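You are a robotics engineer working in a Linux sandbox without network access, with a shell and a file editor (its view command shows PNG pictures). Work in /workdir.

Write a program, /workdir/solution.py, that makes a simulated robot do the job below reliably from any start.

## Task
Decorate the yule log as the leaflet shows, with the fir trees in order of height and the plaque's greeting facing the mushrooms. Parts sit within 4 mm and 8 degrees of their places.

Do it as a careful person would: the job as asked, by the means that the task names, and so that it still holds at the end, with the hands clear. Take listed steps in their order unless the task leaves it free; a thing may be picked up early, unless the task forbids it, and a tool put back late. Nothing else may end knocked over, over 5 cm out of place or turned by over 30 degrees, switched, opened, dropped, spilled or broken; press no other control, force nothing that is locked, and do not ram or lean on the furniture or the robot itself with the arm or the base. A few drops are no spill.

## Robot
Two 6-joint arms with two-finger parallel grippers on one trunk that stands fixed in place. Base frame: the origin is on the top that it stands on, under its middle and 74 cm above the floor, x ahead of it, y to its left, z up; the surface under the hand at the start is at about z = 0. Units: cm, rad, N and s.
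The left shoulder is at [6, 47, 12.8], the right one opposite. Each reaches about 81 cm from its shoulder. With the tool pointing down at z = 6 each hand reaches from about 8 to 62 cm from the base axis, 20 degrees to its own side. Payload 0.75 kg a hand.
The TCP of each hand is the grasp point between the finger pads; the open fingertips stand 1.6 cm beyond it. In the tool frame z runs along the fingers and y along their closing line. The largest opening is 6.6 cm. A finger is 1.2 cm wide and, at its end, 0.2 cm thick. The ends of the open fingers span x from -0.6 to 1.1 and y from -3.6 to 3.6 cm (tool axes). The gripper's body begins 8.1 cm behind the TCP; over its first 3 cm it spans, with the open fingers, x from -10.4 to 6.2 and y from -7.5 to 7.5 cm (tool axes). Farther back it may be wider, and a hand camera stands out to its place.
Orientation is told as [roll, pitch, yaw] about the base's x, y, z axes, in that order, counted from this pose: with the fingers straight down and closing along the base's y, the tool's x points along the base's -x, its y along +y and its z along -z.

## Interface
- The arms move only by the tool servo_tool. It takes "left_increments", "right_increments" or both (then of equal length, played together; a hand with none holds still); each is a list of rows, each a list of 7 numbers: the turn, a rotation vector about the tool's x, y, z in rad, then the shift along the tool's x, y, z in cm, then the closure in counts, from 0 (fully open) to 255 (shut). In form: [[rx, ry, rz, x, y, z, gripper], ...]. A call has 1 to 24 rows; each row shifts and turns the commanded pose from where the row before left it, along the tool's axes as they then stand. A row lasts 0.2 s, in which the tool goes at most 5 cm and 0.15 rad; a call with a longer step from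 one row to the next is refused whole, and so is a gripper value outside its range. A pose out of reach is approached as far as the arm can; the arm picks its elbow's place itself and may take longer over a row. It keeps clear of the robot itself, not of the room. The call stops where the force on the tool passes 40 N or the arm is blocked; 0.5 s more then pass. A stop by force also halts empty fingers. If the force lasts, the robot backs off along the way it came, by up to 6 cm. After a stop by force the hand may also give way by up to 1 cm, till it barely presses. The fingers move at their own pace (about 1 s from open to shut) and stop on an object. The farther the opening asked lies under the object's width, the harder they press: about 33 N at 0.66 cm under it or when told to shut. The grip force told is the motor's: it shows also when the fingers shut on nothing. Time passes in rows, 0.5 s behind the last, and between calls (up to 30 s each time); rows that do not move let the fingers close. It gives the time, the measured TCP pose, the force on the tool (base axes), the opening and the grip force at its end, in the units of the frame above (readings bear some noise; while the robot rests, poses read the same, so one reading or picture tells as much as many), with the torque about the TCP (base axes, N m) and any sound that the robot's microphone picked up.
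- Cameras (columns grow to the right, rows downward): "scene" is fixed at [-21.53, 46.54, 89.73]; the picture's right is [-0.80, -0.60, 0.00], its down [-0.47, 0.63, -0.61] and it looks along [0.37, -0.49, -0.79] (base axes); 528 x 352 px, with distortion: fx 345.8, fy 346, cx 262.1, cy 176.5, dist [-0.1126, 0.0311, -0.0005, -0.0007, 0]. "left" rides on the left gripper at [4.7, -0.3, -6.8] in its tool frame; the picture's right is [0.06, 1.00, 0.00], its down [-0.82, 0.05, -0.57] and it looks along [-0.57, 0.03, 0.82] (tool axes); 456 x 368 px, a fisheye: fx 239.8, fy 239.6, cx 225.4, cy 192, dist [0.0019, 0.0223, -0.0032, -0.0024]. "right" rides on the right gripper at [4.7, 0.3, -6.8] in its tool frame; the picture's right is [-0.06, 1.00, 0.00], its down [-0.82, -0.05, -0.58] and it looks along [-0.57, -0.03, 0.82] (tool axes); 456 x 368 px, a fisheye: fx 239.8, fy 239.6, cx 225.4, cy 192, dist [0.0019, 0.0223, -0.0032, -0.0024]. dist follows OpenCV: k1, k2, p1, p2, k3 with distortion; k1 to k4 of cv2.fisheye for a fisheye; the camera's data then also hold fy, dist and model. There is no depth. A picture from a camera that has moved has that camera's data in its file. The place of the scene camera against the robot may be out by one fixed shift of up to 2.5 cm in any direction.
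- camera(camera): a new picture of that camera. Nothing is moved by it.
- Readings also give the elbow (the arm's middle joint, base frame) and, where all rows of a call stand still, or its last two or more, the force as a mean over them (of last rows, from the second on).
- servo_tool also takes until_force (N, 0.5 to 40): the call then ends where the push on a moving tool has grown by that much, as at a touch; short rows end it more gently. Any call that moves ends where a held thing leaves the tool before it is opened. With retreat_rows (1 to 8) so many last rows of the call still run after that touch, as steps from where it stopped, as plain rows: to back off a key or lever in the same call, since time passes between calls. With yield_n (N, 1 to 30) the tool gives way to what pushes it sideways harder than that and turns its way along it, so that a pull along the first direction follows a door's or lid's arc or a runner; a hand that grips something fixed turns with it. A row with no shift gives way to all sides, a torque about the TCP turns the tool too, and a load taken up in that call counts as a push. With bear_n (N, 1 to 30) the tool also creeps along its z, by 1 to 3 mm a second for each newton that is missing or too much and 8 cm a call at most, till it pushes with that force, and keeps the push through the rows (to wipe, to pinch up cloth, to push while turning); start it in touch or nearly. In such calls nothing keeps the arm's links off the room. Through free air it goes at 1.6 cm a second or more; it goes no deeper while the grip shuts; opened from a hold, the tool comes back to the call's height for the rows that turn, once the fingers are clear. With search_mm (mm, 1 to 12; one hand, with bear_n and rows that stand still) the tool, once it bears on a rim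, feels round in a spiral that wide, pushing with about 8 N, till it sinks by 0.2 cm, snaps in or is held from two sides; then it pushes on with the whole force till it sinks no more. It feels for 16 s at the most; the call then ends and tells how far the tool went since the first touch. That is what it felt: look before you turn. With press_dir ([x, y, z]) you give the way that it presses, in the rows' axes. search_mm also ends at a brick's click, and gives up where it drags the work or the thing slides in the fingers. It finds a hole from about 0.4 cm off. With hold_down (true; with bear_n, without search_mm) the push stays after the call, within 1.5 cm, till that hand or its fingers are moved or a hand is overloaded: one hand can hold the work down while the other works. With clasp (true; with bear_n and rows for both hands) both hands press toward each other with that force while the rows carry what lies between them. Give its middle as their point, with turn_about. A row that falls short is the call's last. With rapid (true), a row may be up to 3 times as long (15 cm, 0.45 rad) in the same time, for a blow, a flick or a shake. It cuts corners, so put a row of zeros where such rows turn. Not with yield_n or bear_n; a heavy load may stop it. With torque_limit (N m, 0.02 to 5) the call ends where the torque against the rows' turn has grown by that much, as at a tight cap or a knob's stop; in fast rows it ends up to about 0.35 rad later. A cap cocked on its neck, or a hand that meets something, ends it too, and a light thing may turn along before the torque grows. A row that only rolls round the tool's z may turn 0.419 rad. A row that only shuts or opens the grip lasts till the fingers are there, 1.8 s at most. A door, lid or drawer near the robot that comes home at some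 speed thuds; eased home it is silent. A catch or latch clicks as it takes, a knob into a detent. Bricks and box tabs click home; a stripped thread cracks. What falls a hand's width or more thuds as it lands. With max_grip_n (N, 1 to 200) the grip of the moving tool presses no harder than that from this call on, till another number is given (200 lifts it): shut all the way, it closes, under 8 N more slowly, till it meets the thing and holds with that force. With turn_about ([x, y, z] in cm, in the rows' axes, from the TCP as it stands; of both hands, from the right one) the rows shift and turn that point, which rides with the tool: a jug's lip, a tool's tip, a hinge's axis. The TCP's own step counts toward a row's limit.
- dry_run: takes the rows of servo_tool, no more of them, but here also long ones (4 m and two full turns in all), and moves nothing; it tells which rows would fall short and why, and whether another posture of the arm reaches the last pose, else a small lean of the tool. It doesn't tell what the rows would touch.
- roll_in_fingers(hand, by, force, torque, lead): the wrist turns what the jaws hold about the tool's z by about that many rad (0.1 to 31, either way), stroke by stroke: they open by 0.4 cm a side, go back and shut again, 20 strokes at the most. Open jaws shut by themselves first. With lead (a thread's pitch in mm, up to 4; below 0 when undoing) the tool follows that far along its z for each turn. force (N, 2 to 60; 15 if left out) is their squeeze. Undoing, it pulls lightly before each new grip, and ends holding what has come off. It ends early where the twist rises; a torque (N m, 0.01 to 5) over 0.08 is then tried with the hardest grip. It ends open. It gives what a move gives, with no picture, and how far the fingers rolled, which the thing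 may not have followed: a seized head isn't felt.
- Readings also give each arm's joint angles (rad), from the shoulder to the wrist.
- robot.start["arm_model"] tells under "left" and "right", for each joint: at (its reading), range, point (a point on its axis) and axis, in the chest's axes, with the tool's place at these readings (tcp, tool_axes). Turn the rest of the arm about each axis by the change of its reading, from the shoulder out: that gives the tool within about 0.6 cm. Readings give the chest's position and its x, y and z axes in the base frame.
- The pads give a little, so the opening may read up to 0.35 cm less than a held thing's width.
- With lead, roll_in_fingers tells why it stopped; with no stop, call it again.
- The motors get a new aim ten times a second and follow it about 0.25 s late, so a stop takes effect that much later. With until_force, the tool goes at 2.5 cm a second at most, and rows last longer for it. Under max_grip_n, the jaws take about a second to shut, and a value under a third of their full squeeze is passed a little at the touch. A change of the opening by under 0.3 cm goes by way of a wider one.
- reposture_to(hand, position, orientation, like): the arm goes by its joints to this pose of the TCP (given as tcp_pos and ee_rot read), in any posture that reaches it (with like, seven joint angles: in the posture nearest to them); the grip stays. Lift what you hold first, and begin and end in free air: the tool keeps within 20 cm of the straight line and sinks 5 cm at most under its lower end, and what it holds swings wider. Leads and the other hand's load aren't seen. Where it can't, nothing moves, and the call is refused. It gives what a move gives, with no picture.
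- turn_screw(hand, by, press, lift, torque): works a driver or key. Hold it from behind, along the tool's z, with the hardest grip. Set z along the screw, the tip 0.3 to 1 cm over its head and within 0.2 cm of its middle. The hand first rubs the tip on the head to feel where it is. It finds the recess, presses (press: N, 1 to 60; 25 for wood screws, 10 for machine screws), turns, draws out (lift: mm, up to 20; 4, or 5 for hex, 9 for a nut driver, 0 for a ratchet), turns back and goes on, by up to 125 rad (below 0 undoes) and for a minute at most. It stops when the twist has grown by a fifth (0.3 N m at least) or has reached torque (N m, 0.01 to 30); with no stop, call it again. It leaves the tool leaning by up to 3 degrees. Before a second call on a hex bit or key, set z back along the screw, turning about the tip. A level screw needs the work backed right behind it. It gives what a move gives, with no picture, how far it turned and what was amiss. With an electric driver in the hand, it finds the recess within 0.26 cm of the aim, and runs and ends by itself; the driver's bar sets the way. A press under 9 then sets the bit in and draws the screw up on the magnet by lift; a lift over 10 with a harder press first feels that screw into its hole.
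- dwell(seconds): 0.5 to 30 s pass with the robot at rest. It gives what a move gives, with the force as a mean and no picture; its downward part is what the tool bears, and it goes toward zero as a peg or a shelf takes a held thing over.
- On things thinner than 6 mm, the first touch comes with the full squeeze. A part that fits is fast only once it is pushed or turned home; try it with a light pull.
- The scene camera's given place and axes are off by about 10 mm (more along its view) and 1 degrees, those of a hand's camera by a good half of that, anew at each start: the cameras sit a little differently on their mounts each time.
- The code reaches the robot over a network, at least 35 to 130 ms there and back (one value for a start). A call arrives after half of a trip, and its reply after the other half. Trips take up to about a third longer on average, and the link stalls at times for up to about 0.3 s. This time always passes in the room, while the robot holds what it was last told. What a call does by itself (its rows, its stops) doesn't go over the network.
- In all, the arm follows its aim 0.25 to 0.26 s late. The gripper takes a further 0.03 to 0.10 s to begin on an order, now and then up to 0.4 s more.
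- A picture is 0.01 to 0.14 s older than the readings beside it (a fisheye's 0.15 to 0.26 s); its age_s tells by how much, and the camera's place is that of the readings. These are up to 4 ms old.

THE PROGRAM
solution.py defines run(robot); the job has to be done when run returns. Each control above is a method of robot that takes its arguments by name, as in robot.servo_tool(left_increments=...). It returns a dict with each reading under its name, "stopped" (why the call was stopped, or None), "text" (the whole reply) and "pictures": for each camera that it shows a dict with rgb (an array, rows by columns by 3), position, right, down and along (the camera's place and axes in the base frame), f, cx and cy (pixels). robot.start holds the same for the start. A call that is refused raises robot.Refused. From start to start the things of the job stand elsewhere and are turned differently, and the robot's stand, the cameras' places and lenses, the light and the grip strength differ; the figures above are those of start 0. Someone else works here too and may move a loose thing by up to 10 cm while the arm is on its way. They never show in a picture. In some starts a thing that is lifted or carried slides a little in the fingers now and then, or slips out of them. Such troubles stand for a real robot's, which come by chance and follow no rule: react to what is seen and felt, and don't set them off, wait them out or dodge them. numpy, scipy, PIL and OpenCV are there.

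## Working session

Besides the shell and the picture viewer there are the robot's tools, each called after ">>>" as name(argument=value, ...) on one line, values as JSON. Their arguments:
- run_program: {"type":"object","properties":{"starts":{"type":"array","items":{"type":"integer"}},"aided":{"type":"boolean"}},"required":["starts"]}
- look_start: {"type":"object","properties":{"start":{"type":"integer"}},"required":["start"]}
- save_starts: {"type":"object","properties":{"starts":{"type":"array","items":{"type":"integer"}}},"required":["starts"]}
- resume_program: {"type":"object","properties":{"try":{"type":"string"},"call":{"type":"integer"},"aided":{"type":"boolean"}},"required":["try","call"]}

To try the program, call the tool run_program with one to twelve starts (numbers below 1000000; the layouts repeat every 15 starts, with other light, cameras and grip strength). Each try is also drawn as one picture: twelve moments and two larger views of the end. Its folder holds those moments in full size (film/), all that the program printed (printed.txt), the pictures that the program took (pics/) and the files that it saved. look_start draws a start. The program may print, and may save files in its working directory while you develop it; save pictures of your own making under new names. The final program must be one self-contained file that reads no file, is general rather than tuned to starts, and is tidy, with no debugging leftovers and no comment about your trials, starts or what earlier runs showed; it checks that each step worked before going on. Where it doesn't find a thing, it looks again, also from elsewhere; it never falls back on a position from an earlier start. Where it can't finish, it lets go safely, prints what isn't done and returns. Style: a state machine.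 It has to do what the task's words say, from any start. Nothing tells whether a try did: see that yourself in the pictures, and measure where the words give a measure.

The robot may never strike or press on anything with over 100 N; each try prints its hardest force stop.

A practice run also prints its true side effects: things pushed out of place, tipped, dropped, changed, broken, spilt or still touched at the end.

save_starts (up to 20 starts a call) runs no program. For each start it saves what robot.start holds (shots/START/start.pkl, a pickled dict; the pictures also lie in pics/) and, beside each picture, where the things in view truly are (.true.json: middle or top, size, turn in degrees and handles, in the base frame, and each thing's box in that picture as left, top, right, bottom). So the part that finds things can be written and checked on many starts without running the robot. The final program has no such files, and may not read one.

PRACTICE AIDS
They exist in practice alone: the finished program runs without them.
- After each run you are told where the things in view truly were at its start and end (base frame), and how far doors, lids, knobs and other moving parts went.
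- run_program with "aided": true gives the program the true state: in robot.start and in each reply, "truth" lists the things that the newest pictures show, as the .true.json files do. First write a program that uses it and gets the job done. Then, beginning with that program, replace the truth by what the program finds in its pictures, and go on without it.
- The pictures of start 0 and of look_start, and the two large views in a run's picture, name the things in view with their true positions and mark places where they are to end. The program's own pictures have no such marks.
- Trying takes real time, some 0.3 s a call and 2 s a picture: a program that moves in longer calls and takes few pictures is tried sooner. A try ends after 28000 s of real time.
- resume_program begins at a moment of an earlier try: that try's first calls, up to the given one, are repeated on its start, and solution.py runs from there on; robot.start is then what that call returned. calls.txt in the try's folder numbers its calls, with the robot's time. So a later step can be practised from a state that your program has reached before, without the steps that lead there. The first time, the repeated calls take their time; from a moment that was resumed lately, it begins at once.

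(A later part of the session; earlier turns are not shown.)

```bash
cd /workdir && cat src/28_colour.py src/30_vision.py src/35_finding.py
```

```text
# ---------------------------------------------------------------- colours

TABLE_GREY = 100.0


def ramp(values, low, high):
    return np.clip((values - low) / (high - low), 0, 1)


def colour_layer(rgb, colour):
    """For each pixel of a balanced picture, from 0 to 1, how much it has that colour."""
    red, green, blue = np.log(rgb + 8).transpose(2, 0, 1)
    warm, yellow, light = red - green, green - blue, rgb.mean(axis=2) / TABLE_GREY
    if colour in ("gold", "not gold"):
        gold = (ramp(yellow + 0.3 * ramp(light, 1.4, 1.9), 0.25, 0.5) * ramp(yellow, 0.04, 0.1)
                * ramp(rgb[..., 1] / TABLE_GREY, 0.45, 0.8))
        return gold if colour == "gold" else 1 - gold
    return {
        "any": lambda: 0 * light,
        "dark": lambda: ramp(rgb.max(axis=2) / TABLE_GREY, 0.8, 0.45),
        "white": lambda: ramp(rgb[..., 1] / TABLE_GREY, 0.4, 1.6),
        "peg": lambda: ramp(rgb[..., 1] / TABLE_GREY, 0.35, 0.8),
        "green": lambda: ramp(-warm, 0.08, 0.35),
        "red": lambda: ramp(warm - 0.5 * yellow, 0.15, 0.55) * ramp(rgb[..., 0] / TABLE_GREY, 0.2, 0.45),
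        "pale": lambda: ramp(yellow, 0.03, 0.07) * ramp(yellow, 0.45, 0.3) * ramp(warm, 0.24, 0.16) * ramp(light, 0.5, 0.8),
        "cream": lambda: ramp(yellow, 0.04, 0.11) * ramp(yellow, 0.45, 0.3) * ramp(warm, 0.24, 0.16) * ramp(light, 0.4, 0.7),
        "ivory": lambda: ramp(yellow, 0.12, 0.2) * ramp(yellow, 0.5, 0.35) * ramp(warm, 0.26, 0.18) * ramp(light, 0.45, 0.75),
        "brown": lambda: ramp(warm, 0.12, 0.26) * ramp(yellow - warm, 0.5, 0.3) * ramp(warm - yellow, 0.5, 0.3),
        "wood": lambda: ramp(warm, 0.1, 0.2) * ramp(warm, 0.45, 0.33) * ramp(yellow, 0.2, 0.32) * ramp(yellow, 0.7, 0.55),
    }[colour]()


# ---------------------------------------------------------------- seeing

class Picture:
    """A picture of a hand's camera, with the colours balanced so that the table is grey."""

    def __init__(self, data, eye, q, gap):
        self.eye, self.q, self.gap = eye, q, gap
        self.raw = data["rgb"].astype(np.float32)
        self.focal, self.centre = np.array([data["f"], data["fy"]]), np.array([data["cx"], data["cy"]])
        self.bend = np.r_[1.0, data["dist"]]
        self.size = np.array(self.raw.shape[1::-1])
        self.refresh()

    def refresh(self):
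        """Takes up the camera's present calibration."""
        self.tool = self.eye.chain.true_pose(self.q)
        self.pose = self.tool @ self.eye.mount
        self.fingers = fingers_of(self.tool, self.gap)
        self.rgb = cv2.GaussianBlur(self.raw * self.eye.gain.astype(np.float32), (0, 0), 0.7)
        self.layers = {}

    def layer(self, colour):
        if colour not in self.layers:
            self.layers[colour] = colour_layer(self.rgb, colour).astype(np.float32)
        return self.layers[colour]

    def project(self, points):
        local = apply(inverse(self.pose), points)
        off = np.hypot(local[..., 0], local[..., 1]) + 1e-9
        angle = np.minimum(np.arctan2(off, local[..., 2]), 1.5)
        scale = angle * np.polyval(self.bend[::-1], angle ** 2) / off
        return self.centre + self.focal * local[..., :2] * scale[..., None]

    def rays(self, pixels):
        flat = (np.asarray(pixels, float) - self.centre) / self.focal
        off = np.linalg.norm(flat, axis=-1, keepdims=True) + 1e-9
        angle = off
        for _ in range(6):
            angle = off / np.polyval(self.bend[::-1], angle ** 2)
        return np.concatenate([flat / off * np.sin(angle), np.cos(angle)], axis=-1) @ self.pose[:3, :3].T

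    def on_level(self, pixels, height):
        rays = self.rays(pixels)
        return self.pose[:3, 3] + rays * ((height - self.pose[2, 3]) / np.minimum(rays[..., 2:], -1e-3))

    def shows(self, pixels, margin=4):
        inside = np.all((pixels > margin) & (pixels < self.size - 1 - margin), axis=-1)
        return inside & (np.linalg.norm(pixels - self.centre, axis=-1) < 250 - margin)

    def first_met(self, pixels, things):
        """The distance, the thing's number and the colour of what each pixel's ray meets first."""
        rays = self.rays(pixels)
        depth, owner = np.full(len(rays), np.inf), np.full(len(rays), -1)
        colour = np.full(len(rays), None)
        for number, thing in enumerate(things):
            eye, local = apply(inverse(thing.pose), self.pose[:3, 3]), rays @ thing.pose[:3, :3]
            for solid in thing.shape.solids:
                met = solid.depth(eye, local)
                nearer = met < depth
                depth[nearer], owner[nearer], colour[nearer] = met[nearer], number, solid.colour
        return depth, owner, colour

    def sees(self, points, things=()):
        """Which points lie in the picture with nothing in front of them."""
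        pixels = self.project(points)
        depth = self.first_met(pixels, [*self.fingers, *things])[0]
        return self.shows(pixels) & (depth > np.linalg.norm(points - self.pose[:3, 3], axis=1) - 0.2)


def sample(image, pixels):
    flat = pixels.reshape(-1, pixels.shape[-2], 2).astype(np.float32)
    values = cv2.remap(image, flat[..., 0], flat[..., 1], cv2.INTER_CUBIC, borderMode=cv2.BORDER_REPLICATE)
    return values.reshape(pixels.shape[:-1] + image.shape[2:])


class Edges:
    """The points on a thing's outline and marks that a picture should show, in the thing's frame."""

    def __init__(self, picture, thing, others=(), spacing=4.0, hidden=True):
        self.picture = picture
        eye = apply(inverse(thing.pose), picture.pose[:3, 3])
        parts = [(*solid.outline(eye, spacing / picture.focal[0]), solid.colour)
                 for solid in thing.shape.solids if solid.colour]
        parts = [(*part[:3], np.full(len(part[0]), part[3], object), np.ones(len(part[0]), bool)) for part in parts]
        if thing.shape.marks:
            parts.append((*thing.shape.marks, np.zeros(len(thing.shape.marks[0]), bool)))
        points, tangents, outward, colours, outline = (np.concatenate(column) for column in zip(*parts))
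        pixels = picture.project(apply(thing.pose, points))
        along = picture.project(apply(thing.pose, points + 0.01 * tangents)) - pixels
        normals = unit(along[:, ::-1] * (1, -1))
        away = picture.project(apply(thing.pose, points + 0.01 * unit(outward))) - pixels
        normals *= np.sign((normals * away).sum(axis=1, keepdims=True))
        keep = picture.shows(pixels)
        if hidden and keep.any():
            k = np.flatnonzero(keep)
            things = [thing, *picture.fingers, *others]
            probes = np.concatenate([pixels[k] + by * normals[k] for by in (-1.5, 0.5, 3.0)])
            depth, owner, colour = (v.reshape(3, -1) for v in picture.first_met(probes, things))
            distance = np.linalg.norm(points[k] - eye, axis=1)
            inside = (owner[0] == 0) & (colour[0] == colours[k])
            clear = np.all((depth[1:] > distance - np.where(owner[1:] == 0, 0.9, 0.1)) & (colour[1:] != colours[k]), axis=0)
            clear &= (colours[k] != "not gold") | (colour[2] == "gold")
            open_mark = np.all((depth > distance - 1.2) & ((owner == 0) | (depth > distance)), axis=0)
            keep[k] = np.where(outline[k], inside & clear, open_mark)
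        self.points, self.colours = points[keep], colours[keep]
        self.pixels, self.normals = pixels[keep], normals[keep]
        self.distances = np.linalg.norm(self.points - eye, axis=1)

    def across(self, pixels):
        """Each point's own layer at the given pixels (points along the last axis but one)."""
        values = np.zeros(pixels.shape[:-1])
        for colour in set(self.colours):
            k = self.colours == colour
            values[..., k] = sample(self.picture.layer(colour), pixels[..., k, :])
        return values

    def measure(self, reach):
        """How many pixels outward, up to reach, each edge truly lies, and whether it was found."""
        if not len(self.points):
            return np.zeros(0), np.zeros(0, bool)
        steps = np.arange(-reach - 3, reach + 3.01, 0.5)
        pixels = self.pixels + steps[:, None, None] * self.normals
        rgb, share = sample(self.picture.rgb, pixels), self.across(pixels)
        slope = np.linalg.norm(rgb[2:] - rgb[:-2], axis=-1)[3:-3]
        fall = np.maximum(share[:-8] - share[8:], share[2:-6] - share[6:-2]) + (self.colours == "any")
        steps = steps[4:-4]
        before, here, after = slope[:-2], slope[1:-1], slope[2:]
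        good = (here >= before) & (here >= after) & (here > 2.5) & (fall[1:-1] > 0.25)
        score = good * fall[1:-1] * np.sqrt(here) * np.exp(-0.5 * (steps[1:-1, None] / reach) ** 2)
        best = score.argmax(axis=0), np.arange(len(self.points))
        bend = np.minimum(before[best] - 2 * here[best] + after[best], -1e-6)
        return steps[1:-1][best[0]] + 0.25 * (before[best] - after[best]) / bend, score[best] > 0

    def agreement(self, poses, slack):
        """For each pose of the thing, from -1 to 1, how well the colours change within slack of its edges."""
        if len(self.points) < 5:
            return np.zeros(len(poses))
        scores, by = [], np.maximum(2.0, 0.8 * slack * self.picture.focal[0] / self.distances)[:, None]
        for chunk in np.array_split(poses, 1 + len(poses) // 2000):
            pixels = self.picture.project(np.einsum("kij,nj->kni", chunk[:, :3, :3], self.points) + chunk[:, None, :3, 3])
            fall = self.across(pixels - by * self.normals) - self.across(pixels + by * self.normals)
            scores.append((fall * self.picture.shows(pixels)).mean(axis=1))
        return np.concatenate(scores)


class Fit:
    """A thing's pose drawn onto its edges in a picture.

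    spread says how far the pose may be from the given one: shifts and turns along the axes of the
    pivot, a pose that is the thing's own if none is given.
    """

    def __init__(self, picture, thing, spread, reaches=(8, 5, 3, 2), others=(), pivot=None, hidden=True):
        self.pivot = thing.pose if pivot is None else pivot
        self.local = inverse(self.pivot) @ thing.pose
        stiffness = 1 / np.square(spread)
        self.twist = np.zeros(6)
        for reach in reaches:
            edges = Edges(picture, Thing(thing.shape, self.moved(self.twist)), others, hidden=hidden)
            offsets, found = edges.measure(reach)
            points, normals = edges.points[found], edges.normals[found]
            seen = edges.pixels[found] + offsets[found, None] * normals

            def misses(twist):
                return ((picture.project(apply(self.moved(twist), points)) - seen) * normals).sum(axis=1)

            miss = misses(self.twist)
            J = np.array([(misses(self.twist + 1e-5 * axis) - miss) / 1e-5 for axis in np.eye(6)]).T
            step = np.zeros(6)
            for scale in np.maximum(reach / np.array([1.0, 2.0, 3.0, 4.0]), 0.5):
                weight = 1 / (1 + ((miss + J @ step) / scale) ** 2) / (2 * scale) ** 2
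                self.information = J.T @ (J * weight[:, None])
                step = np.linalg.solve(self.information + np.diag(stiffness), -J.T @ (weight * miss) - stiffness * self.twist)
            self.twist = self.twist + step
        self.pose = self.moved(self.twist)
        self.from_camera = inverse(picture.pose) @ self.pose
        self.expected = len(edges.points)
        self.matched = int((np.abs(miss + J @ step) < 1.3).sum())
        self.share = self.matched / max(self.expected, 1)

    def moved(self, twist):
        return self.pivot @ from_twist(twist) @ self.local

    def holds(self, count=12, share=0.55):
        return self.matched >= count and self.share >= share


def fit_either(picture, thing, others, pivot, narrow, wide):
    """A fit within the narrow spread, unless one within the wide spread is clearly better."""
    near = Fit(picture, thing, narrow, (6, 4, 3, 2), others, pivot)
    far = Fit(picture, thing, wide, (14, 10, 6, 4, 3, 2), others, pivot)
    return far if far.share > near.share + 0.07 else near


def slid(pictures, thing, reach, step, turns=(0.0,), others=()):
    """The pose, of those slid and turned on the table around the thing's, that suits the pictures best."""
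    slides = np.arange(-reach, reach + 1e-6, step)
    best, best_pose = -1.0, thing.pose
    for turn in turns:
        turned = Thing(thing.shape, pose(thing.pose[:3, 3], (0, 0, turn)) @ shifted(thing.pose, -thing.pose[:3, 3]))
        poses = np.array([shifted(turned.pose, (x, y, 0)) for x in slides for y in slides])
        scores = sum(Edges(picture, turned, others, spacing=6.0).agreement(poses, step) for picture in pictures)
        if scores.max() > best:
            best, best_pose = scores.max(), poses[scores.argmax()]
    return best_pose, best / len(pictures)


def blobs(picture, colour, height, level=0.5):
    """The patches of a colour, largest first, each as its points on the level of that height."""
    mask = cv2.morphologyEx((picture.layer(colour) > level).astype(np.uint8), cv2.MORPH_OPEN, np.ones((3, 3)))
    count, labels, stats, _ = cv2.connectedComponentsWithStats(mask)
    out = []
    for label in 1 + np.argsort(-stats[1:, cv2.CC_STAT_AREA]):
        if stats[label, cv2.CC_STAT_AREA] >= 20:
            out.append(picture.on_level(np.argwhere(labels == label)[:, ::-1], height))
    return out


class Eye:
    """A hand's camera: its place on the hand and its colour balance."""

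    MOUNTS = {"left": [4.522, -0.289, -6.846, -0.4932, -0.4657, 1.4595],
              "right": [4.532, 0.29, -6.85, -0.4741, -0.503, 1.574]}

    def __init__(self, name, chain):
        self.name, self.chain = name, chain
        self.mount = from_twist(self.MOUNTS[name])
        self.gain = np.ones(3)

    def calibrate(self, pictures):
        self.balance(pictures)
        self.find_mount(pictures)
        for picture in pictures:
            picture.refresh()

    def balance(self, pictures):
        """Takes the table, the commonest thing around the robot's foot, for grey."""
        floor = np.array([(x, y, 0) for x in range(0, 24) for y in range(-36, 37)], float)
        colours = np.vstack([sample(p.raw, p.project(floor[p.sees(floor)])[None])[0] for p in pictures
                             if p.sees(floor).any()])
        plain = colours[(np.ptp(colours, axis=1) < 0.25 * colours.max(axis=1)) & (colours.min(axis=1) > 45)]
        self.gain = TABLE_GREY / np.median(plain, axis=0)

    def find_mount(self, pictures):
        """Finds the camera's place on the hand from the open fingers' edges."""
        nominal = from_twist(self.MOUNTS[self.name])
        spread = np.array([0.4, 0.4, 0.5, 0.008, 0.008, 0.008])
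        information, pull = np.diag(1 / spread ** 2), np.zeros(6)
        fits = []
        for picture in pictures:
            self.mount = nominal
            picture.refresh()
            fingers = Thing(finger_edges(FULL_GAP), picture.tool)
            fits.append(Fit(picture, fingers, spread, (40, 30, 20, 12, 8, 5, 3, 2, 2), pivot=picture.pose, hidden=False))
        for fit in fits:
            if fit.matched > 0.8 * max(other.matched for other in fits):
                information += fit.information
                pull += (fit.information + np.diag(1 / spread ** 2)) @ fit.twist
        self.mount = nominal @ inverse(from_twist(np.linalg.solve(information, pull)))


# ---------------------------------------------------------------- finding things

TABLE_AREA = np.array([[-7.0, -56.0], [44.0, 56.0]])


def on_table(points):
    return np.all((points[..., :2] > TABLE_AREA[0]) & (points[..., :2] < TABLE_AREA[1]), axis=-1)


def upright(T, height=0.0):
    return flat_pose(T[0, 3], T[1, 3], yaw_of(T), height)


def search_log(picture, others=()):
    """The log's pose from one picture, with nothing known of its place."""
    gold = [points for points in blobs(picture, "gold", BOARD_TOP) if len(points) > 250 and on_table(points).all()]
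    if not gold:
        return None
    guess = Thing(LOG, flat_pose(*np.median(np.vstack(gold[:2]), axis=0)[:2] + (3, 0)))
    guess.pose, _ = slid([picture], guess, 12, 0.8, np.radians(np.arange(-24, 25, 4)), others)
    return refit_log(picture, guess.pose, 1.5, others)


def refit_log(picture, near, reach, others=()):
    """The log's fit with all six freedoms, as seen by a camera that may be some degrees out."""
    guess = Thing(LOG, near)
    guess.pose, _ = slid([picture], guess, reach, 0.3, np.radians(np.arange(-8, 9, 2)), others)
    fit = Fit(picture, guess, (2, 2, 1.5, 0.06, 0.06, 0.06), (10, 8, 6, 4, 3, 2, 2), others)
    return fit if fit.holds(80, 0.6) else None


def calibrate(sightings):
    """Finds the arms' joint offsets and sags, and the log's pose, from (picture, fit) pairs of the log."""
    chains = list({picture.eye.name: picture.eye.chain for picture, _ in sightings}.values())
    unexplained = np.diag(np.square([0.07, 0.07, 0.07, 0.003, 0.003, 0.003]))
    views = []
    for picture, fit in sightings:
        doubt = np.linalg.inv(fit.information + np.eye(6)) + unexplained
        views.append((picture, fit.from_camera, np.linalg.cholesky(np.linalg.inv(doubt)).T))
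    spread = np.tile([0.035] * 6 + [0.015] * 3, len(chains))

    def misses(v):
        out = [v[3:] / spread]
        for picture, seen, weight in views:
            k = 3 + 9 * chains.index(picture.eye.chain)
            tool = picture.eye.chain.true_pose(picture.q, v[k:k + 9])
            out.append(weight @ to_twist(inverse(tool @ picture.eye.mount @ seen) @ flat_pose(*v[:3])))
        return np.concatenate(out)

    first = sightings[0][1].pose
    best = least_squares(misses, np.r_[first[0, 3], first[1, 3], yaw_of(first), 0 * spread], loss="soft_l1", f_scale=2.0)
    for k, chain in enumerate(chains):
        chain.calibration = best.x[3 + 9 * k:12 + 9 * k]
    return flat_pose(*best.x[:3])


def sight_log(pictures):
    """(picture, fit) pairs for those pictures of one camera that show the log; each one improves the calibration."""
    first = next(((picture, fit) for picture in pictures if (fit := search_log(picture))), None)
    sightings = [first] if first else []
    for picture in pictures:
        if sightings and picture is not first[0]:
            near = calibrate(sightings)
            picture.refresh()
            if fit := refit_log(picture, near, 3.0):
                sightings.append((picture, fit))
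    return sightings


ON_TABLE = (0.6, 0.6, 0.12, 0.004, 0.004, 0.05)
IN_PLACE, OUT_OF_PLACE = (0.1, 0.1, 0.08, 0.015, 0.015, 0.015), (0.4, 0.4, 0.5, 0.12, 0.12, 0.08)


def refit(picture, thing, others, reach=0.0, spread=ON_TABLE, turns=(0.0,)):
    """The fit of a thing that rests about where it is thought to be."""
    near = slid([picture], thing, reach, 0.25, turns, others)[0] if reach else thing.pose
    return Fit(picture, Thing(thing.shape, near), spread, (6, 4, 3, 2), others)


def find_leaflet(pictures, log):
    """The leaflet stands behind the log; its foot and sides are searched for there."""
    guess = Thing(LEAFLET, log.pose @ pose((14, 0, 0)))
    for reach, step, turns in ((14, 1.0, np.arange(-12, 13, 3)), (4, 0.5, (-2, 0, 2)), (0.8, 0.2, (-1, 0, 1))):
        guess.pose, score = slid(pictures, guess, reach, step, np.radians(turns), [log])
    return guess if score > 0.12 else None


def free_of(point, things, margin=0.0):
    return bool(on_table(point)) and all(thing.distance(point) > margin for thing in things)


def find_holder(pictures, shape, others):
    """The rack or the block, by its colour and outline; it may be turned end for end."""
    best = None
    for picture in pictures:
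        for points in blobs(picture, shape.colour, shape.height)[:6]:
            points = points[on_table(points)][::3]
            for other in others:
                points = points[other.distance(points) > 0.5]
            if len(points) < 150:
                continue
            centre, sides, angle = cv2.minAreaRect(points[:, :2].astype(np.float32))
            if not (12 < max(sides) < 25 and 4.5 < min(sides) < 14):
                continue
            guess = Thing(shape, flat_pose(*centre, np.radians(angle + 90 * (sides[0] > sides[1]))))
            guess.pose, _ = slid([picture], guess, 2.4, 0.4, np.radians([-8, -4, 0, 4, 8]), others)
            fit = refit(picture, guess, others)
            if fit.holds(40, 0.45) and (best is None or fit.matched * fit.share > best.matched * best.share):
                best = fit
    return None if best is None else Thing(shape, upright(best.pose))


def find_in_holder(pictures, holder, shapes, pitch, floor, others):
    """Which of the shapes stands in which of a holder's three places, and just where."""
    places = [holder.pose @ pose((0, k * pitch, floor)) for k in (-1, 0, 1)]
    near = sorted(pictures, key=lambda p: -p.sees(np.array([T[:3, 3] for T in places]), others).sum()
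                  + np.linalg.norm(p.pose[:3, 3] - holder.middle) / 100)[:3]

    def arranged(order):
        return [Thing(shape, T) for shape, T in zip(order, places) if shape]

    def suits(things):
        return sum(slid([p], thing, 0.4, 0.2, others=[holder, *others, *(t for t in things if t is not thing)])[1]
                   for thing in things for p in near)

    things = max(map(arranged, set(itertools.permutations([*shapes, None, None, None][:3]))), key=suits)
    found = []
    for thing in things:
        rest = [holder, *others, *(t for t in things if t is not thing)]
        fit = max((refit(p, thing, rest, spread=(0.4, 0.25, 0.1, 0.004, 0.004, 0.02)) for p in near),
                  key=lambda f: f.matched * f.share)
        if fit.holds(10, 0.5):
            found.append(Thing(thing.shape, upright(fit.pose, floor)))
    return found


def find_standing(pictures, shape, others):
    """All things of a round shape that stand on the table."""
    fits = []
    for picture in pictures:
        for points in blobs(picture, shape.colour, shape.height / 2):
            middle = np.median(points, axis=0)
            size = np.percentile(np.linalg.norm(points - middle, axis=1), 90)
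            if not (0.5 * shape.radius < size < 2.2 * shape.radius and free_of(middle, others, 0.5)
                    and np.linalg.norm(middle - picture.pose[:3, 3]) < 50 and picture.sees(middle[None], others)[0]):
                continue
            fit = refit(picture, Thing(shape, flat_pose(*middle[:2])), others, reach=0.75)
            if fit.holds(10, 0.7):
                fits.append(fit)
    found = []
    for fit in sorted(fits, key=lambda f: -f.matched * f.share):
        if all(np.linalg.norm(fit.pose[:2, 3] - thing.pose[:2, 3]) > 1.8 * shape.radius for thing in found):
            found.append(Thing(shape, upright(fit.pose)))
    return found


def lettering(picture, plaque, side, others):
    """The area of one face of the plaque in the picture, and how much dark writing shows on it."""
    fit = refit(picture, plaque, others, 1.25)
    plaque = Thing(PLAQUE, fit.pose)
    face = apply(plaque.pose, [(x, side * 0.26, z) for x in np.linspace(-2.2, 2.2, 40) for z in np.linspace(1.7, 3.5, 16)])
    if not (fit.holds() and picture.sees(face[::13], [plaque, *others]).all()):
        return 0.0, 0.0
    pixels = picture.project(face)
    light = sample(picture.rgb[..., 1], pixels[None])[0].reshape(40, 16)
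    return cv2.contourArea(cv2.convexHull(pixels.astype(np.float32))), float(np.std(light / np.median(light, axis=0)))


def greeting_side(pictures, plaque, others):
    """Towards which of its own y directions the plaque's greeting faces (-1 or 1), or None if that doesn't show."""
    writing = {}
    for side in (-1, 1):
        area, contrast = max((lettering(picture, plaque, side, others) for picture in pictures
                              if side * apply(inverse(plaque.pose), picture.pose[:3, 3])[1] > 1), default=(0, 0))
        if area > 300:
            writing[side] = contrast
    if len(writing) == 1:
        writing[-next(iter(writing))] = 0.065
    if not writing or max(writing.values()) < 1.3 * min(writing.values()):
        return None
    return max(writing, key=writing.get)
```

```bash
cd /workdir && cat src/40_planning.py src/45_hands.py src/50_bench.py
```

```text
# ---------------------------------------------------------------- keeping clear

MAST = Shape("mast", [lathe([(r, 0), (r, top)], sides=12) for r, top in ((5.0, 4.5), (3.7, 13), (2.1, 70))])
ARM_BASE = Shape("arm base", [lathe([(r, 0), (r, top)], sides=16) for r, top in ((11.0, 2), (7.0, 17))])
WALL = Shape("wall", [box((43.8, 50), 70, (0, 70))])
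LINK = Shape("link", [lathe([(3.2, -2), (3.2, 32)], sides=8)])
PALM_SKIN, LINK_SKIN = PALM.skin(1.4), LINK.skin(3.0)
FINGER_SKIN = FINGERS[1].skin(0.8)
# The robot refuses to bring these points of a hand nearer than the last number to the axis of its own base.
GUARDED = np.array([(x, y, z, 11.8) for x in (-2.2, 2.2) for y in np.linspace(-7.6, 7.6, 7) for z in (-9.5, -7)]
                   + [(x, y, z, 11.9) for x in (-3, 0, 3) for y in (-3, 0, 3) for z in (-20, -16, -12, -9)]
                   + [(x, side * (FULL_GAP / 2 + y), z, 10.6) for piece in FINGER_PIECES for x, y, z in piece
                      for side in (-1, 1)])
TRAVEL_ROOM, LEAST_ROOM, AMPLE_ROOM = 1.8, 0.3, 1.4


def link_pose(a, b):
    axis = np.cross(UP, b - a)
    return pose(a, unit(axis) * np.arctan2(np.linalg.norm(axis), (b - a)[2]))


def body_of(chain, q, gap):
    """An arm as things that the other arm keeps clear of."""
    tool, _, joints = chain.frames(q + chain.errors(q))
    return [*fingers_of(tool, gap), Thing(PALM, tool), Thing(LINK, link_pose(joints[2], joints[4]))]


class Planner:
    """Postures and routes for one arm, with a given opening and load, among obstacles."""

    def __init__(self, chain, obstacles, gap, load=None):
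        self.chain, self.obstacles = chain, obstacles
        fingers = FINGER_SKIN + (0, gap / 2, 0)
        cargo = np.zeros((0, 3)) if load is None else apply(load.pose, load.shape.skin(0.8))
        self.points = np.vstack([cargo, fingers, fingers * (1, -1, 1), PALM_SKIN])
        self.allowance = np.r_[np.interp(self.points[:, 2], (-16, -7, 0, 1.6), (2.0, 1.3, 0.45, 0.25)),
                               np.full(len(LINK_SKIN), 2.5)]

    def room(self, q, allowance):
        """For the robot's own rule, the table and each obstacle: its distance from the arm, in allowances."""
        tool, _, joints = self.chain.frames(q + self.chain.errors(q))
        points = np.vstack([apply(tool, self.points), apply(link_pose(joints[2], joints[4]), LINK_SKIN)])
        allowance = np.broadcast_to(allowance, len(points))
        guarded = apply(self.chain.read_pose(q), GUARDED[:, :3]) - self.chain.points[1]
        guarded[:, 2] = np.maximum(guarded[:, 2], 0)
        out = [LEAST_ROOM + (np.linalg.norm(guarded, axis=1) - GUARDED[:, 3]).min(), (points[:, 2] / allowance).min()]
        for thing in self.obstacles:
            away = points - apply(thing.pose, thing.shape.centre)
            near = np.einsum("ij,ij->i", away, away) < (thing.shape.extent + 3.5) ** 2
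            out.append((thing.distance(points[near]) / allowance[near]).min() if near.any() else AMPLE_ROOM)
        return np.minimum(out, AMPLE_ROOM)

    def stance(self, tool, *more):
        """What it costs to work at a pose and go on from there to more; infinite if it can't be done."""
        q = self.chain.posture(tool)
        if q is None:
            return np.inf
        rooms, strain = [], 0.0
        for T in (tool, *more):
            q = self.chain.solve_true(T, q)
            if q is None or not self.chain.allows(q, 0.12) or q[2] < 0.45:
                return np.inf
            rooms.append(self.room(q, self.allowance))
            if rooms[-1].min() < LEAST_ROOM:
                return np.inf
            strain = max(strain, 2 * max(0.9 - q[2], 0) ** 2 + max(0.7 - q[4], 0) + 0.02 * q[5] ** 2 + 0.1 * q[3] ** 2)
        return strain + np.square(AMPLE_ROOM - np.min(rooms, axis=0)).sum()

    def waypoints(self, start, end):
        ends = [self.chain.true_pose(q) for q in (start, end)]
        shifts = [rise * UP for rise in (2.5, 5, 8, 12, 17)] + [(x, y, 2.5) for x, y in ((-5, 0), (-3, 5), (-3, -5), (4, 0))]
        found = [self.chain.solve_true(shifted(T, shift), q) for T, q in zip(ends, (start, end)) for shift in shifts]
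        side = np.sign(self.chain.points[0, 1])
        for T in (*ends, self.chain.true_pose((start + end) / 2)):
            for place in itertools.product((13, 19), (6 * side, 16 * side, 26 * side), (17, 24)):
                found.append(self.chain.posture(shifted(T, place - T[:3, 3])))
        return [q for q in found if q is not None and self.chain.allows(q)]

    def route(self, start, end, step):
        """Joint readings, about step apart at the hand, of a short way that keeps clear; None if there is none."""
        nodes = np.array([start, end, *self.waypoints(start, end)])
        places = np.array([self.chain.true_pose(q)[:3, 3] for q in nodes])
        lengths = np.maximum(np.linalg.norm(places[:, None] - places, axis=2), 14 * np.abs(nodes[:, None] - nodes).max(axis=2))
        costs = lengths + 4 + 0.1 * (places[:, 2:] + places[:, 2])
        tight = np.array([self.room(q, TRAVEL_ROOM) for q in (start, end)])

        def between(a, b, spacing):
            return np.linspace(nodes[a], nodes[b], int(lengths[a, b] / spacing) + 2)[1:]

        def is_clear(q):
            off = np.linalg.norm(places[:2] - self.chain.true_pose(q)[:3, 3], axis=1, keepdims=True)
            return np.all(self.room(q, TRAVEL_ROOM) >= np.minimum((tight - 0.15 + 0.06 * off).min(axis=0), 1.0))

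        checked = set()
        while True:
            total, before = dijkstra(costs, indices=0, return_predecessors=True)
            if np.isinf(total[1]):
                return None
            legs, node = [], 1
            while node:
                legs.insert(0, (before[node], node))
                node = before[node]
            for a, b in legs:
                if (a, b) not in checked and not all(is_clear(q) for q in between(a, b, 1.5)):
                    costs[a, b] = costs[b, a] = np.inf
                    break
                checked.add((a, b))
            else:
                return [q for a, b in legs for q in (*between(a, b, step), nodes[b])]


# ---------------------------------------------------------------- grips and seats

CONTACT = np.array([0.32, 0.0, 1.15])
ROUND, TWO_WAYS, ONE_WAY = np.radians(np.arange(0, 360, 15)), (0.0, np.pi), (0.0,)
HOLE_DEPTH, SLOT_DEPTH, SOCKET_DEPTH = 2.38, 1.2, 0.8
LEAD = 0.95


def grip(point, tilt, heading=0):
    """The tool's pose in a part's frame, with the pads closing on that point."""
    return tool_pose(point, heading, tilt) @ pose(-CONTACT)


def grips(point, tilts, heading=0, cost=0.0, best=25):
    """Grips with their costs; best is the tilt at which the camera has the best view of the held part."""
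    return [(cost + ((tilt - best) / 35) ** 2, grip(point, tilt, heading)) for tilt in tilts]


def round_grips(above, tilts, best=25):
    """Grips on a round part that keep the fingertips above that height."""
    return [option for tilt, angle in zip(tilts, np.radians(tilts))
            for option in grips((0, 0, above + 0.47 * np.cos(angle) + 0.5 * abs(np.sin(angle))), [tilt], best=best)]


class Kind:
    """How a shape is handled: its grips, the turns that change nothing, its width between the pads,
    how deep it goes into its seat and, if it is flat, half its length."""

    def __init__(self, grips, turns, width, depth, half=0.0):
        self.grips, self.width, self.depth, self.half = grips, width, depth, half
        self.turns = [flat_pose(0, 0, turn) for turn in turns]
        self.open_gap, self.loose_gap = min(width + 2.2, FULL_GAP), width + 1.0

    def entering(self, grip, inward=0.3, lean=1.0):
        """How the part stands against its seat as it enters: a flat one leads with the corner that the camera sees."""
        if not self.half:
            return np.eye(4)
        near = np.sign(apply(grip, (4.5, 0, -7))[0])
        corner = np.array([near * self.half, 0, 0])
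        return pose(corner - (near * inward, 0, 0), (0, near * lean * LEAD / self.half / 2, 0)) @ pose(-corner)


TILTS = (-15, -5, 5, 15, 25, 35)
KINDS = {PLATE: Kind(grips((-2.9, 0, 7.15), range(5, 56, 10)) + grips((2.9, 0, 7.15), (-25, -15), cost=1.0),
                     TWO_WAYS, 0.6, 1.24, 4.0),
         PLAQUE: Kind(grips((-0.6, 0, 2.6), TILTS) + grips((0.6, 0, 2.6), TILTS, 180), ONE_WAY, 0.5, SLOT_DEPTH, 3.05),
         STEM: Kind(round_grips(0.8, TILTS), ROUND, 2.08, RING_TOP - BOARD_TOP),
         CAP: Kind(round_grips(0.15, TILTS), ROUND, 3.4, SOCKET_DEPTH),
         **{tree: Kind(round_grips(2.62, (5, 15, 25, 33, 40), best=45), ROUND, 2 * tree.radius, HOLE_DEPTH)
            for tree in TREES}}


class Seat:
    """The place of one part, in the log's frame, and the side from which the part comes down to it."""

    def __init__(self, name, shape, local, aside=(0, 0, 0)):
        self.name, self.shape, self.local, self.aside = name, shape, local, np.array(aside, float)
        self.part, self.tries = None, 0


def leaflet_steps():
    """The seats, grouped by the leaflet's steps and in their order."""
    sides = ("left", "middle", "right")
    return [[Seat(f"{name} end plate", PLATE, flat_pose(LOG_X, side * GROOVE_Y, 0, BOARD_TOP), (0, 0.9 * side, 0))
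             for name, side in (("left", 1), ("right", -1))],
            *([Seat(f"{name} fir tree", tree, flat_pose(LOG_X, y, 0, LOG_TOP - HOLE_DEPTH))]
              for name, tree, y in zip(("tall", "medium", "small"), TREES, HOLES_Y)),
            [Seat("plaque", PLAQUE, flat_pose(LOG_X, SLOT_Y, -np.pi / 2, LOG_TOP - SLOT_DEPTH))],
            [Seat(f"{name} stem", STEM, flat_pose(*at, 0, BOARD_TOP)) for name, at in zip(sides, RINGS)],
            [Seat(f"{name} cap", CAP, flat_pose(*at, 0, BOARD_TOP + STEM.height - SOCKET_DEPTH))
             for name, at in zip(sides, RINGS)]]


# ---------------------------------------------------------------- hands

JUST_GRIPPED = (0.15, 0.06, 0.15, 0.01, 0.012, 0.01)
HELD_FAST = (0.02, 0.03, 0.02, 0.005, 0.002, 0.005)
MAY_HAVE_SLID = (0.3, 0.04, 0.3, 0.008, 0.08, 0.008)


def camera_pose(data):
    axes = np.transpose([data["right"], data["down"], data["along"]])
    return pose(data["position"], Rotation.from_matrix(axes).as_rotvec())


class Hand(Arm):
    """An arm with its camera and the part that it holds."""

    def __init__(self, robot, name):
        super().__init__(robot, name)
        self.eye = Eye(name, self.chain)
        self.side = np.sign(self.chain.points[0, 1])
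        self.load = None
        self.tool_from_camera = inverse(camera_pose(robot.start["pictures"][name])) @ self.chain.read_pose(self.q)

    def look(self):
        data = self.robot.camera(camera=self.name)["pictures"][self.name]
        q = self.chain.solve(camera_pose(data) @ self.tool_from_camera, self.q)
        self.q = self.q if q is None else q
        return Picture(data, self.eye, self.q, self.gap)

    def viewpoint(self, x, y, z, heading, tilt):
        """A pose given for the left hand, mirrored for the right one."""
        return tool_pose((x, y * self.side, z), heading * self.side, tilt)

    def sweep(self, view):
        """Goes straight to a viewpoint high above everything, and looks."""
        goal = self.viewpoint(*view)
        if self.pose[0, 3] > 24:
            self.go(shifted(self.pose, (-7, 0, 4)))
        path = self.line(goal, self.chain.posture(goal))
        if path:
            self.follow(path)
        return self.look()

    def carried(self):
        return Thing(self.load.shape, self.pose @ self.load.pose)

    def putting(self, target, height=0.0):
        """The tool's pose that has the held part that high over the target."""
        return shifted(target, height * UP) @ inverse(self.load.pose)

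    def poise(self, target, height):
        """Brings the held part exactly over the target, coming down to that height as it does."""
        for _ in range(6):
            miss = self.carried().pose[:3, 3] - target[:3, 3]
            if np.hypot(*miss[:2]) < 0.05 and miss[2] < height + 0.13:
                return
            self.go(self.putting(target, max(height, miss[2] - 0.25)))

    def lower(self, target, end):
        """Lowers the held part in small steps to that height over the target, and tells how far above it it stays."""
        start = self.carried().pose[2, 3] - target[2, 3]
        for height in np.linspace(start, end, int((start - end) / 0.4) + 2)[1:]:
            self.go(self.putting(target, height), step=0.25, free=False)
            reached = self.carried().pose[2, 3] - target[2, 3]
            if reached > height + 0.45:
                break
        return reached - end

    def see_load(self, picture, others, spread=HELD_FAST):
        """Finds anew how the held part lies between the fingers."""
        fit = fit_either(picture, self.carried(), others, picture.tool @ pose(CONTACT), spread, MAY_HAVE_SLID)
        if not self.holds():
            raise Trouble(f"the {self.load.shape.kind} has left the fingers")
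        if fit.holds(10, 0.45):
            self.load.pose = inverse(picture.tool) @ fit.pose

    def holds(self):
        return self.gap > 0.45 * KINDS[self.load.shape].width

    def grasp(self, part, others):
        held = inverse(self.pose) @ part.pose
        self.set_gap(0)
        if abs(self.gap - KINDS[part.shape].width + 0.13) > 0.3:
            raise Trouble(f"the {part.shape.kind} is not between the fingers")
        self.load = Thing(part.shape, shifted(held, (0, -apply(held, (0, 0, part.shape.height / 2))[1], 0)))
        self.see_load(self.look(), others, JUST_GRIPPED)

    def let_go(self, gap):
        """Stops pressing, then opens the fingers."""
        self.follow([self.q], free=False)
        self.load = None
        self.set_gap(gap)


# ---------------------------------------------------------------- the bench

REST = (18, 34, 26, -60, -5)
HOVER, LOOK_HEIGHT = 1.6, 4.5
DRAWN_BACK = pose((0, 0, -LOOK_HEIGHT))
HOLDERS = {RACK: ([PLATE, PLATE, PLAQUE], RACK_PITCH, RACK_FLOOR), BLOCK: (TREES, BLOCK_PITCH, 0.6)}


class Move:
    """One grip on a part: the hand, the grip in the part's frame, and the part's poses before and after."""

    def __init__(self, cost, hand, grip, source, target):
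        self.cost, self.hand, self.grip, self.source, self.target = cost, hand, grip, source, target


class Bench:
    """What is known to stand where, and how the hands get about among it."""

    def __init__(self, robot):
        self.hands = [Hand(robot, "left"), Hand(robot, "right")]
        self.fixtures = [Thing(MAST), Thing(WALL),
                         *(Thing(ARM_BASE, flat_pose(*hand.chain.points[0, :2])) for hand in self.hands)]
        self.steps = leaflet_steps()
        self.seats = [seat for step in self.steps for seat in step]
        self.log, self.leaflet = None, None
        self.holders, self.loose = [], []
        self.shunned = []

    def things(self, *without):
        placed = [seat.part for seat in self.seats if seat.part]
        return [thing for thing in (*self.fixtures, self.log, self.leaflet, *self.holders, *self.loose, *placed)
                if thing is not None and thing not in without]

    def other(self, hand):
        return self.hands[hand is self.hands[0]]

    def lacking(self, shape):
        """How many parts of a shape are still needed and not known to be anywhere."""
        return (sum(seat.shape is shape and not seat.part for seat in self.seats)
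                - sum(part.shape is shape for part in self.loose))

    # ------------------------------------------------------------ keeping track

    def shift_log(self, to):
        change = to @ inverse(self.log.pose)
        for thing in (self.log, *(seat.part for seat in self.seats if seat.part)):
            thing.pose = change @ thing.pose

    def see_log(self, picture, point, others=()):
        """The log's pose as this picture shows it around a point on it, or None; that is what counts for this hand."""
        others = [*self.things(self.log), *others]
        near = self.log.pose
        for reach in (0, 1.5, 11):
            if reach:
                near = slid([picture], self.log, reach, 0.25 + reach / 25, np.radians(np.arange(-3, 4) * (1 + reach / 2)), others)[0]
            fit = Fit(picture, Thing(LOG, near), (0.4, 0.4, 0.25, 0.006, 0.006, 0.02), (10, 6, 4, 3, 2, 2),
                      others, pivot=near @ pose(point))
            if fit.holds(30, 0.6):
                self.shift_log(upright(fit.pose))
                return fit.pose
        return None

    def take_stock(self, pictures, shapes):
        """Brings the holders, and the parts of these shapes that stand in them or on the table, up to date."""
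        for shape, (contents, pitch, floor) in HOLDERS.items():
            if set(contents) & set(shapes):
                old = [holder for holder in self.holders if holder.shape is shape]
                held = [part for part in self.loose if part.shape in contents and any(
                    holder.distance(part.pose[:3, 3]) < 0.5 for holder in old)]
                holder = find_holder(pictures, shape, self.things(*old, *held))
                if holder:
                    self.loose = [part for part in self.loose if part not in held]
                    self.holders = [holder, *(other for other in self.holders if other not in old)]
                    wanted = [kind for kind in set(contents) for _ in range(self.lacking(kind))]
                    self.loose += find_in_holder(pictures, holder, wanted, pitch, floor, self.things(holder))
        for shape in {STEM, CAP} & set(shapes):
            old = [part for part in self.loose if part.shape is shape]
            found = find_standing(pictures, shape, self.things(*old))
            self.loose = found + [part for part in self.loose if part not in old or (
                all(np.linalg.norm(part.middle - new.middle) > 2 * shape.radius for new in found)
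                and sum(picture.sees(part.middle[None], self.things(part))[0] for picture in pictures) < 2)]

    # ------------------------------------------------------------ moving about

    def travel(self, hand, goal):
        other = self.other(hand)
        obstacles = self.things() + body_of(other.chain, other.q, other.gap) + ([other.carried()] if other.load else [])
        end = hand.chain.posture(goal)
        path = None if end is None else Planner(hand.chain, obstacles, hand.gap, hand.load).route(
            hand.q, end, 2.5 if hand.load else 3.5)
        if path is None:
            raise Trouble(f"the {hand.name} arm finds no clear way")
        hand.follow(path)

    def rest(self, hand):
        if np.linalg.norm(hand.pose[:3, 3] - hand.viewpoint(*REST)[:3, 3]) > 3:
            self.travel(hand, hand.viewpoint(*REST))

    def look_at(self, point, headings, tilt, distance):
        """Pictures of a point, one along about each heading (degrees) for which an empty hand finds a place."""
        pictures = []
        for heading in headings:
            options = []
            for hand in (hand for hand in self.hands if not hand.load):
                planner = Planner(hand.chain, self.things(), FULL_GAP)
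                for turn, lean, back in itertools.product((0, -25, 25), (0, -15, -30), (0, 4)):
                    view = grip(point, tilt + lean, heading + turn) @ pose((0, 0, -distance - back))
                    cost = planner.stance(view, shifted(view, -UP), shifted(view, 2 * UP))
                    options.append((cost + abs(turn) / 60 - lean / 30 + back / 10 - hand.side * point[1] / 8, hand, view))
            for cost, hand, view in sorted(options, key=lambda option: option[0])[:3]:
                if cost < np.inf:
                    with contextlib.suppress(Trouble):
                        self.rest(self.other(hand))
                        self.travel(hand, view)
                        hand.set_gap(FULL_GAP)
                        pictures.append(hand.look())
                        break
        return pictures

    # ------------------------------------------------------------ planning

    def stances(self, hand, shape, at, obstacles, seat=None):
        """For each grip: the least cost of picking a part up at a pose, or of putting it into the seat there,
        and the turned pose that gives that cost."""
        kind = KINDS[shape]
        planner = Planner(hand.chain, obstacles, kind.loose_gap if seat else kind.open_gap)

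        def cost(turned, grip):
            more = [shifted(turned @ grip, LOOK_HEIGHT * UP)]
            if seat and kind.half:
                entering = turned @ kind.entering(grip) @ grip
                more += [shifted(entering, (kind.depth - 0.6) * UP), shifted(entering, seat.aside + (kind.depth + HOVER) * UP)]
            tried = sum(who is hand and np.abs(inverse(tool) @ turned @ grip - np.eye(4)).max(axis=0) @ (1, 1, 1, 0.1) < 0.5
                        for who, tool in self.shunned)
            return planner.stance(turned @ grip, *more) + 3 * tried

        return [min(((cost(at @ turn, grip), at @ turn) for turn in kind.turns), key=lambda pair: pair[0])
                for _, grip in kind.grips]

    def meeting(self, shape, giver, taker, given, taken, obstacles):
        """The cheapest pose in the air at which one hand can take the part from the other."""
        gap, best = KINDS[shape].open_gap, (np.inf, None)
        giving = Planner(giver.chain, obstacles, gap)
        for x, y, yaw in itertools.product((15, 19), (-5, 5), np.radians(np.arange(0, 360, 30))):
            at = flat_pose(x, y, yaw, 11.0)
            cost = giving.stance(at @ given, at @ given @ DRAWN_BACK)
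            if cost < best[0]:
                body = body_of(giver.chain, giver.chain.posture(at @ given), gap)
                cost += Planner(taker.chain, obstacles + body, gap).stance(at @ taken, at @ taken @ DRAWN_BACK)
                best = min(best, (cost, at), key=lambda pair: pair[0])
        return best

    def handover(self, shape, picks, places, obstacles):
        kind, options = KINDS[shape], []
        skin = np.vstack([PALM_SKIN, *(apply(finger.pose, finger.shape.skin(0.8)) for finger in fingers_of(np.eye(4), 1.5))])
        for giver in self.hands:
            taker = self.other(giver)
            for (i, (_, given)), (j, (cost, taken)), turn in itertools.product(enumerate(kind.grips), enumerate(kind.grips), kind.turns):
                cost += picks[giver][i][0] + places[taker][j][0] + 0.2 * kind.grips[i][0]
                if cost < np.inf:
                    points = apply(turn @ taken, skin)
                    apart = min(thing.distance(points).min() for thing in (Thing(PALM, given), *fingers_of(given, 1.5)))
                    if apart > 1.0:
                        options.append((cost + max(2.5 - apart, 0), giver, taker, i, j, turn))
        for cost, giver, taker, i, j, turn in sorted(options, key=lambda option: option[0])[:8]:
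            given, taken = kind.grips[i][1], turn @ kind.grips[j][1]
            extra, at = self.meeting(shape, giver, taker, given, taken, obstacles)
            if at is not None:
                return [Move(cost, giver, given, picks[giver][i][1], at),
                        Move(extra + 5, taker, taken, at, places[taker][j][1] @ inverse(turn))]
        return None

    def plan(self, parts, seats):
        """The seat to fill next, the part for it, and the moves that bring it there."""
        shape = seats[0].shape
        kind = KINDS[shape]
        picks = {part: {hand: self.stances(hand, shape, part.pose, self.things(part)) for hand in self.hands}
                 for part in parts}
        places = {seat: {hand: self.stances(hand, shape, self.log.pose @ seat.local, self.things(*parts), seat)
                         for hand in self.hands} for seat in seats}
        ways = {}
        for part, seat in itertools.product(parts, seats):
            move = min((Move(cost + pick[0] + place[0], hand, grip, pick[1], place[1]) for hand in self.hands
                        for (cost, grip), pick, place in zip(kind.grips, picks[part][hand], places[seat][hand])),
                       key=lambda move: move.cost)
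            ways[part, seat] = [move] if move.cost < np.inf else self.handover(shape, picks[part], places[seat], self.things(part))

        def cost_of(pair):
            return sum(move.cost for move in ways[pair]) if ways[pair] else 100

        count = min(len(parts), len(seats))
        pairs = min((list(zip(some, chosen)) for some in itertools.permutations(parts, count)
                     for chosen in itertools.combinations(seats, count)), key=lambda pairs: sum(map(cost_of, pairs)))
        part, seat = max(pairs, key=lambda pair: cost_of(pair) if ways[pair] else -1)
        return seat, part, ways[part, seat]
```

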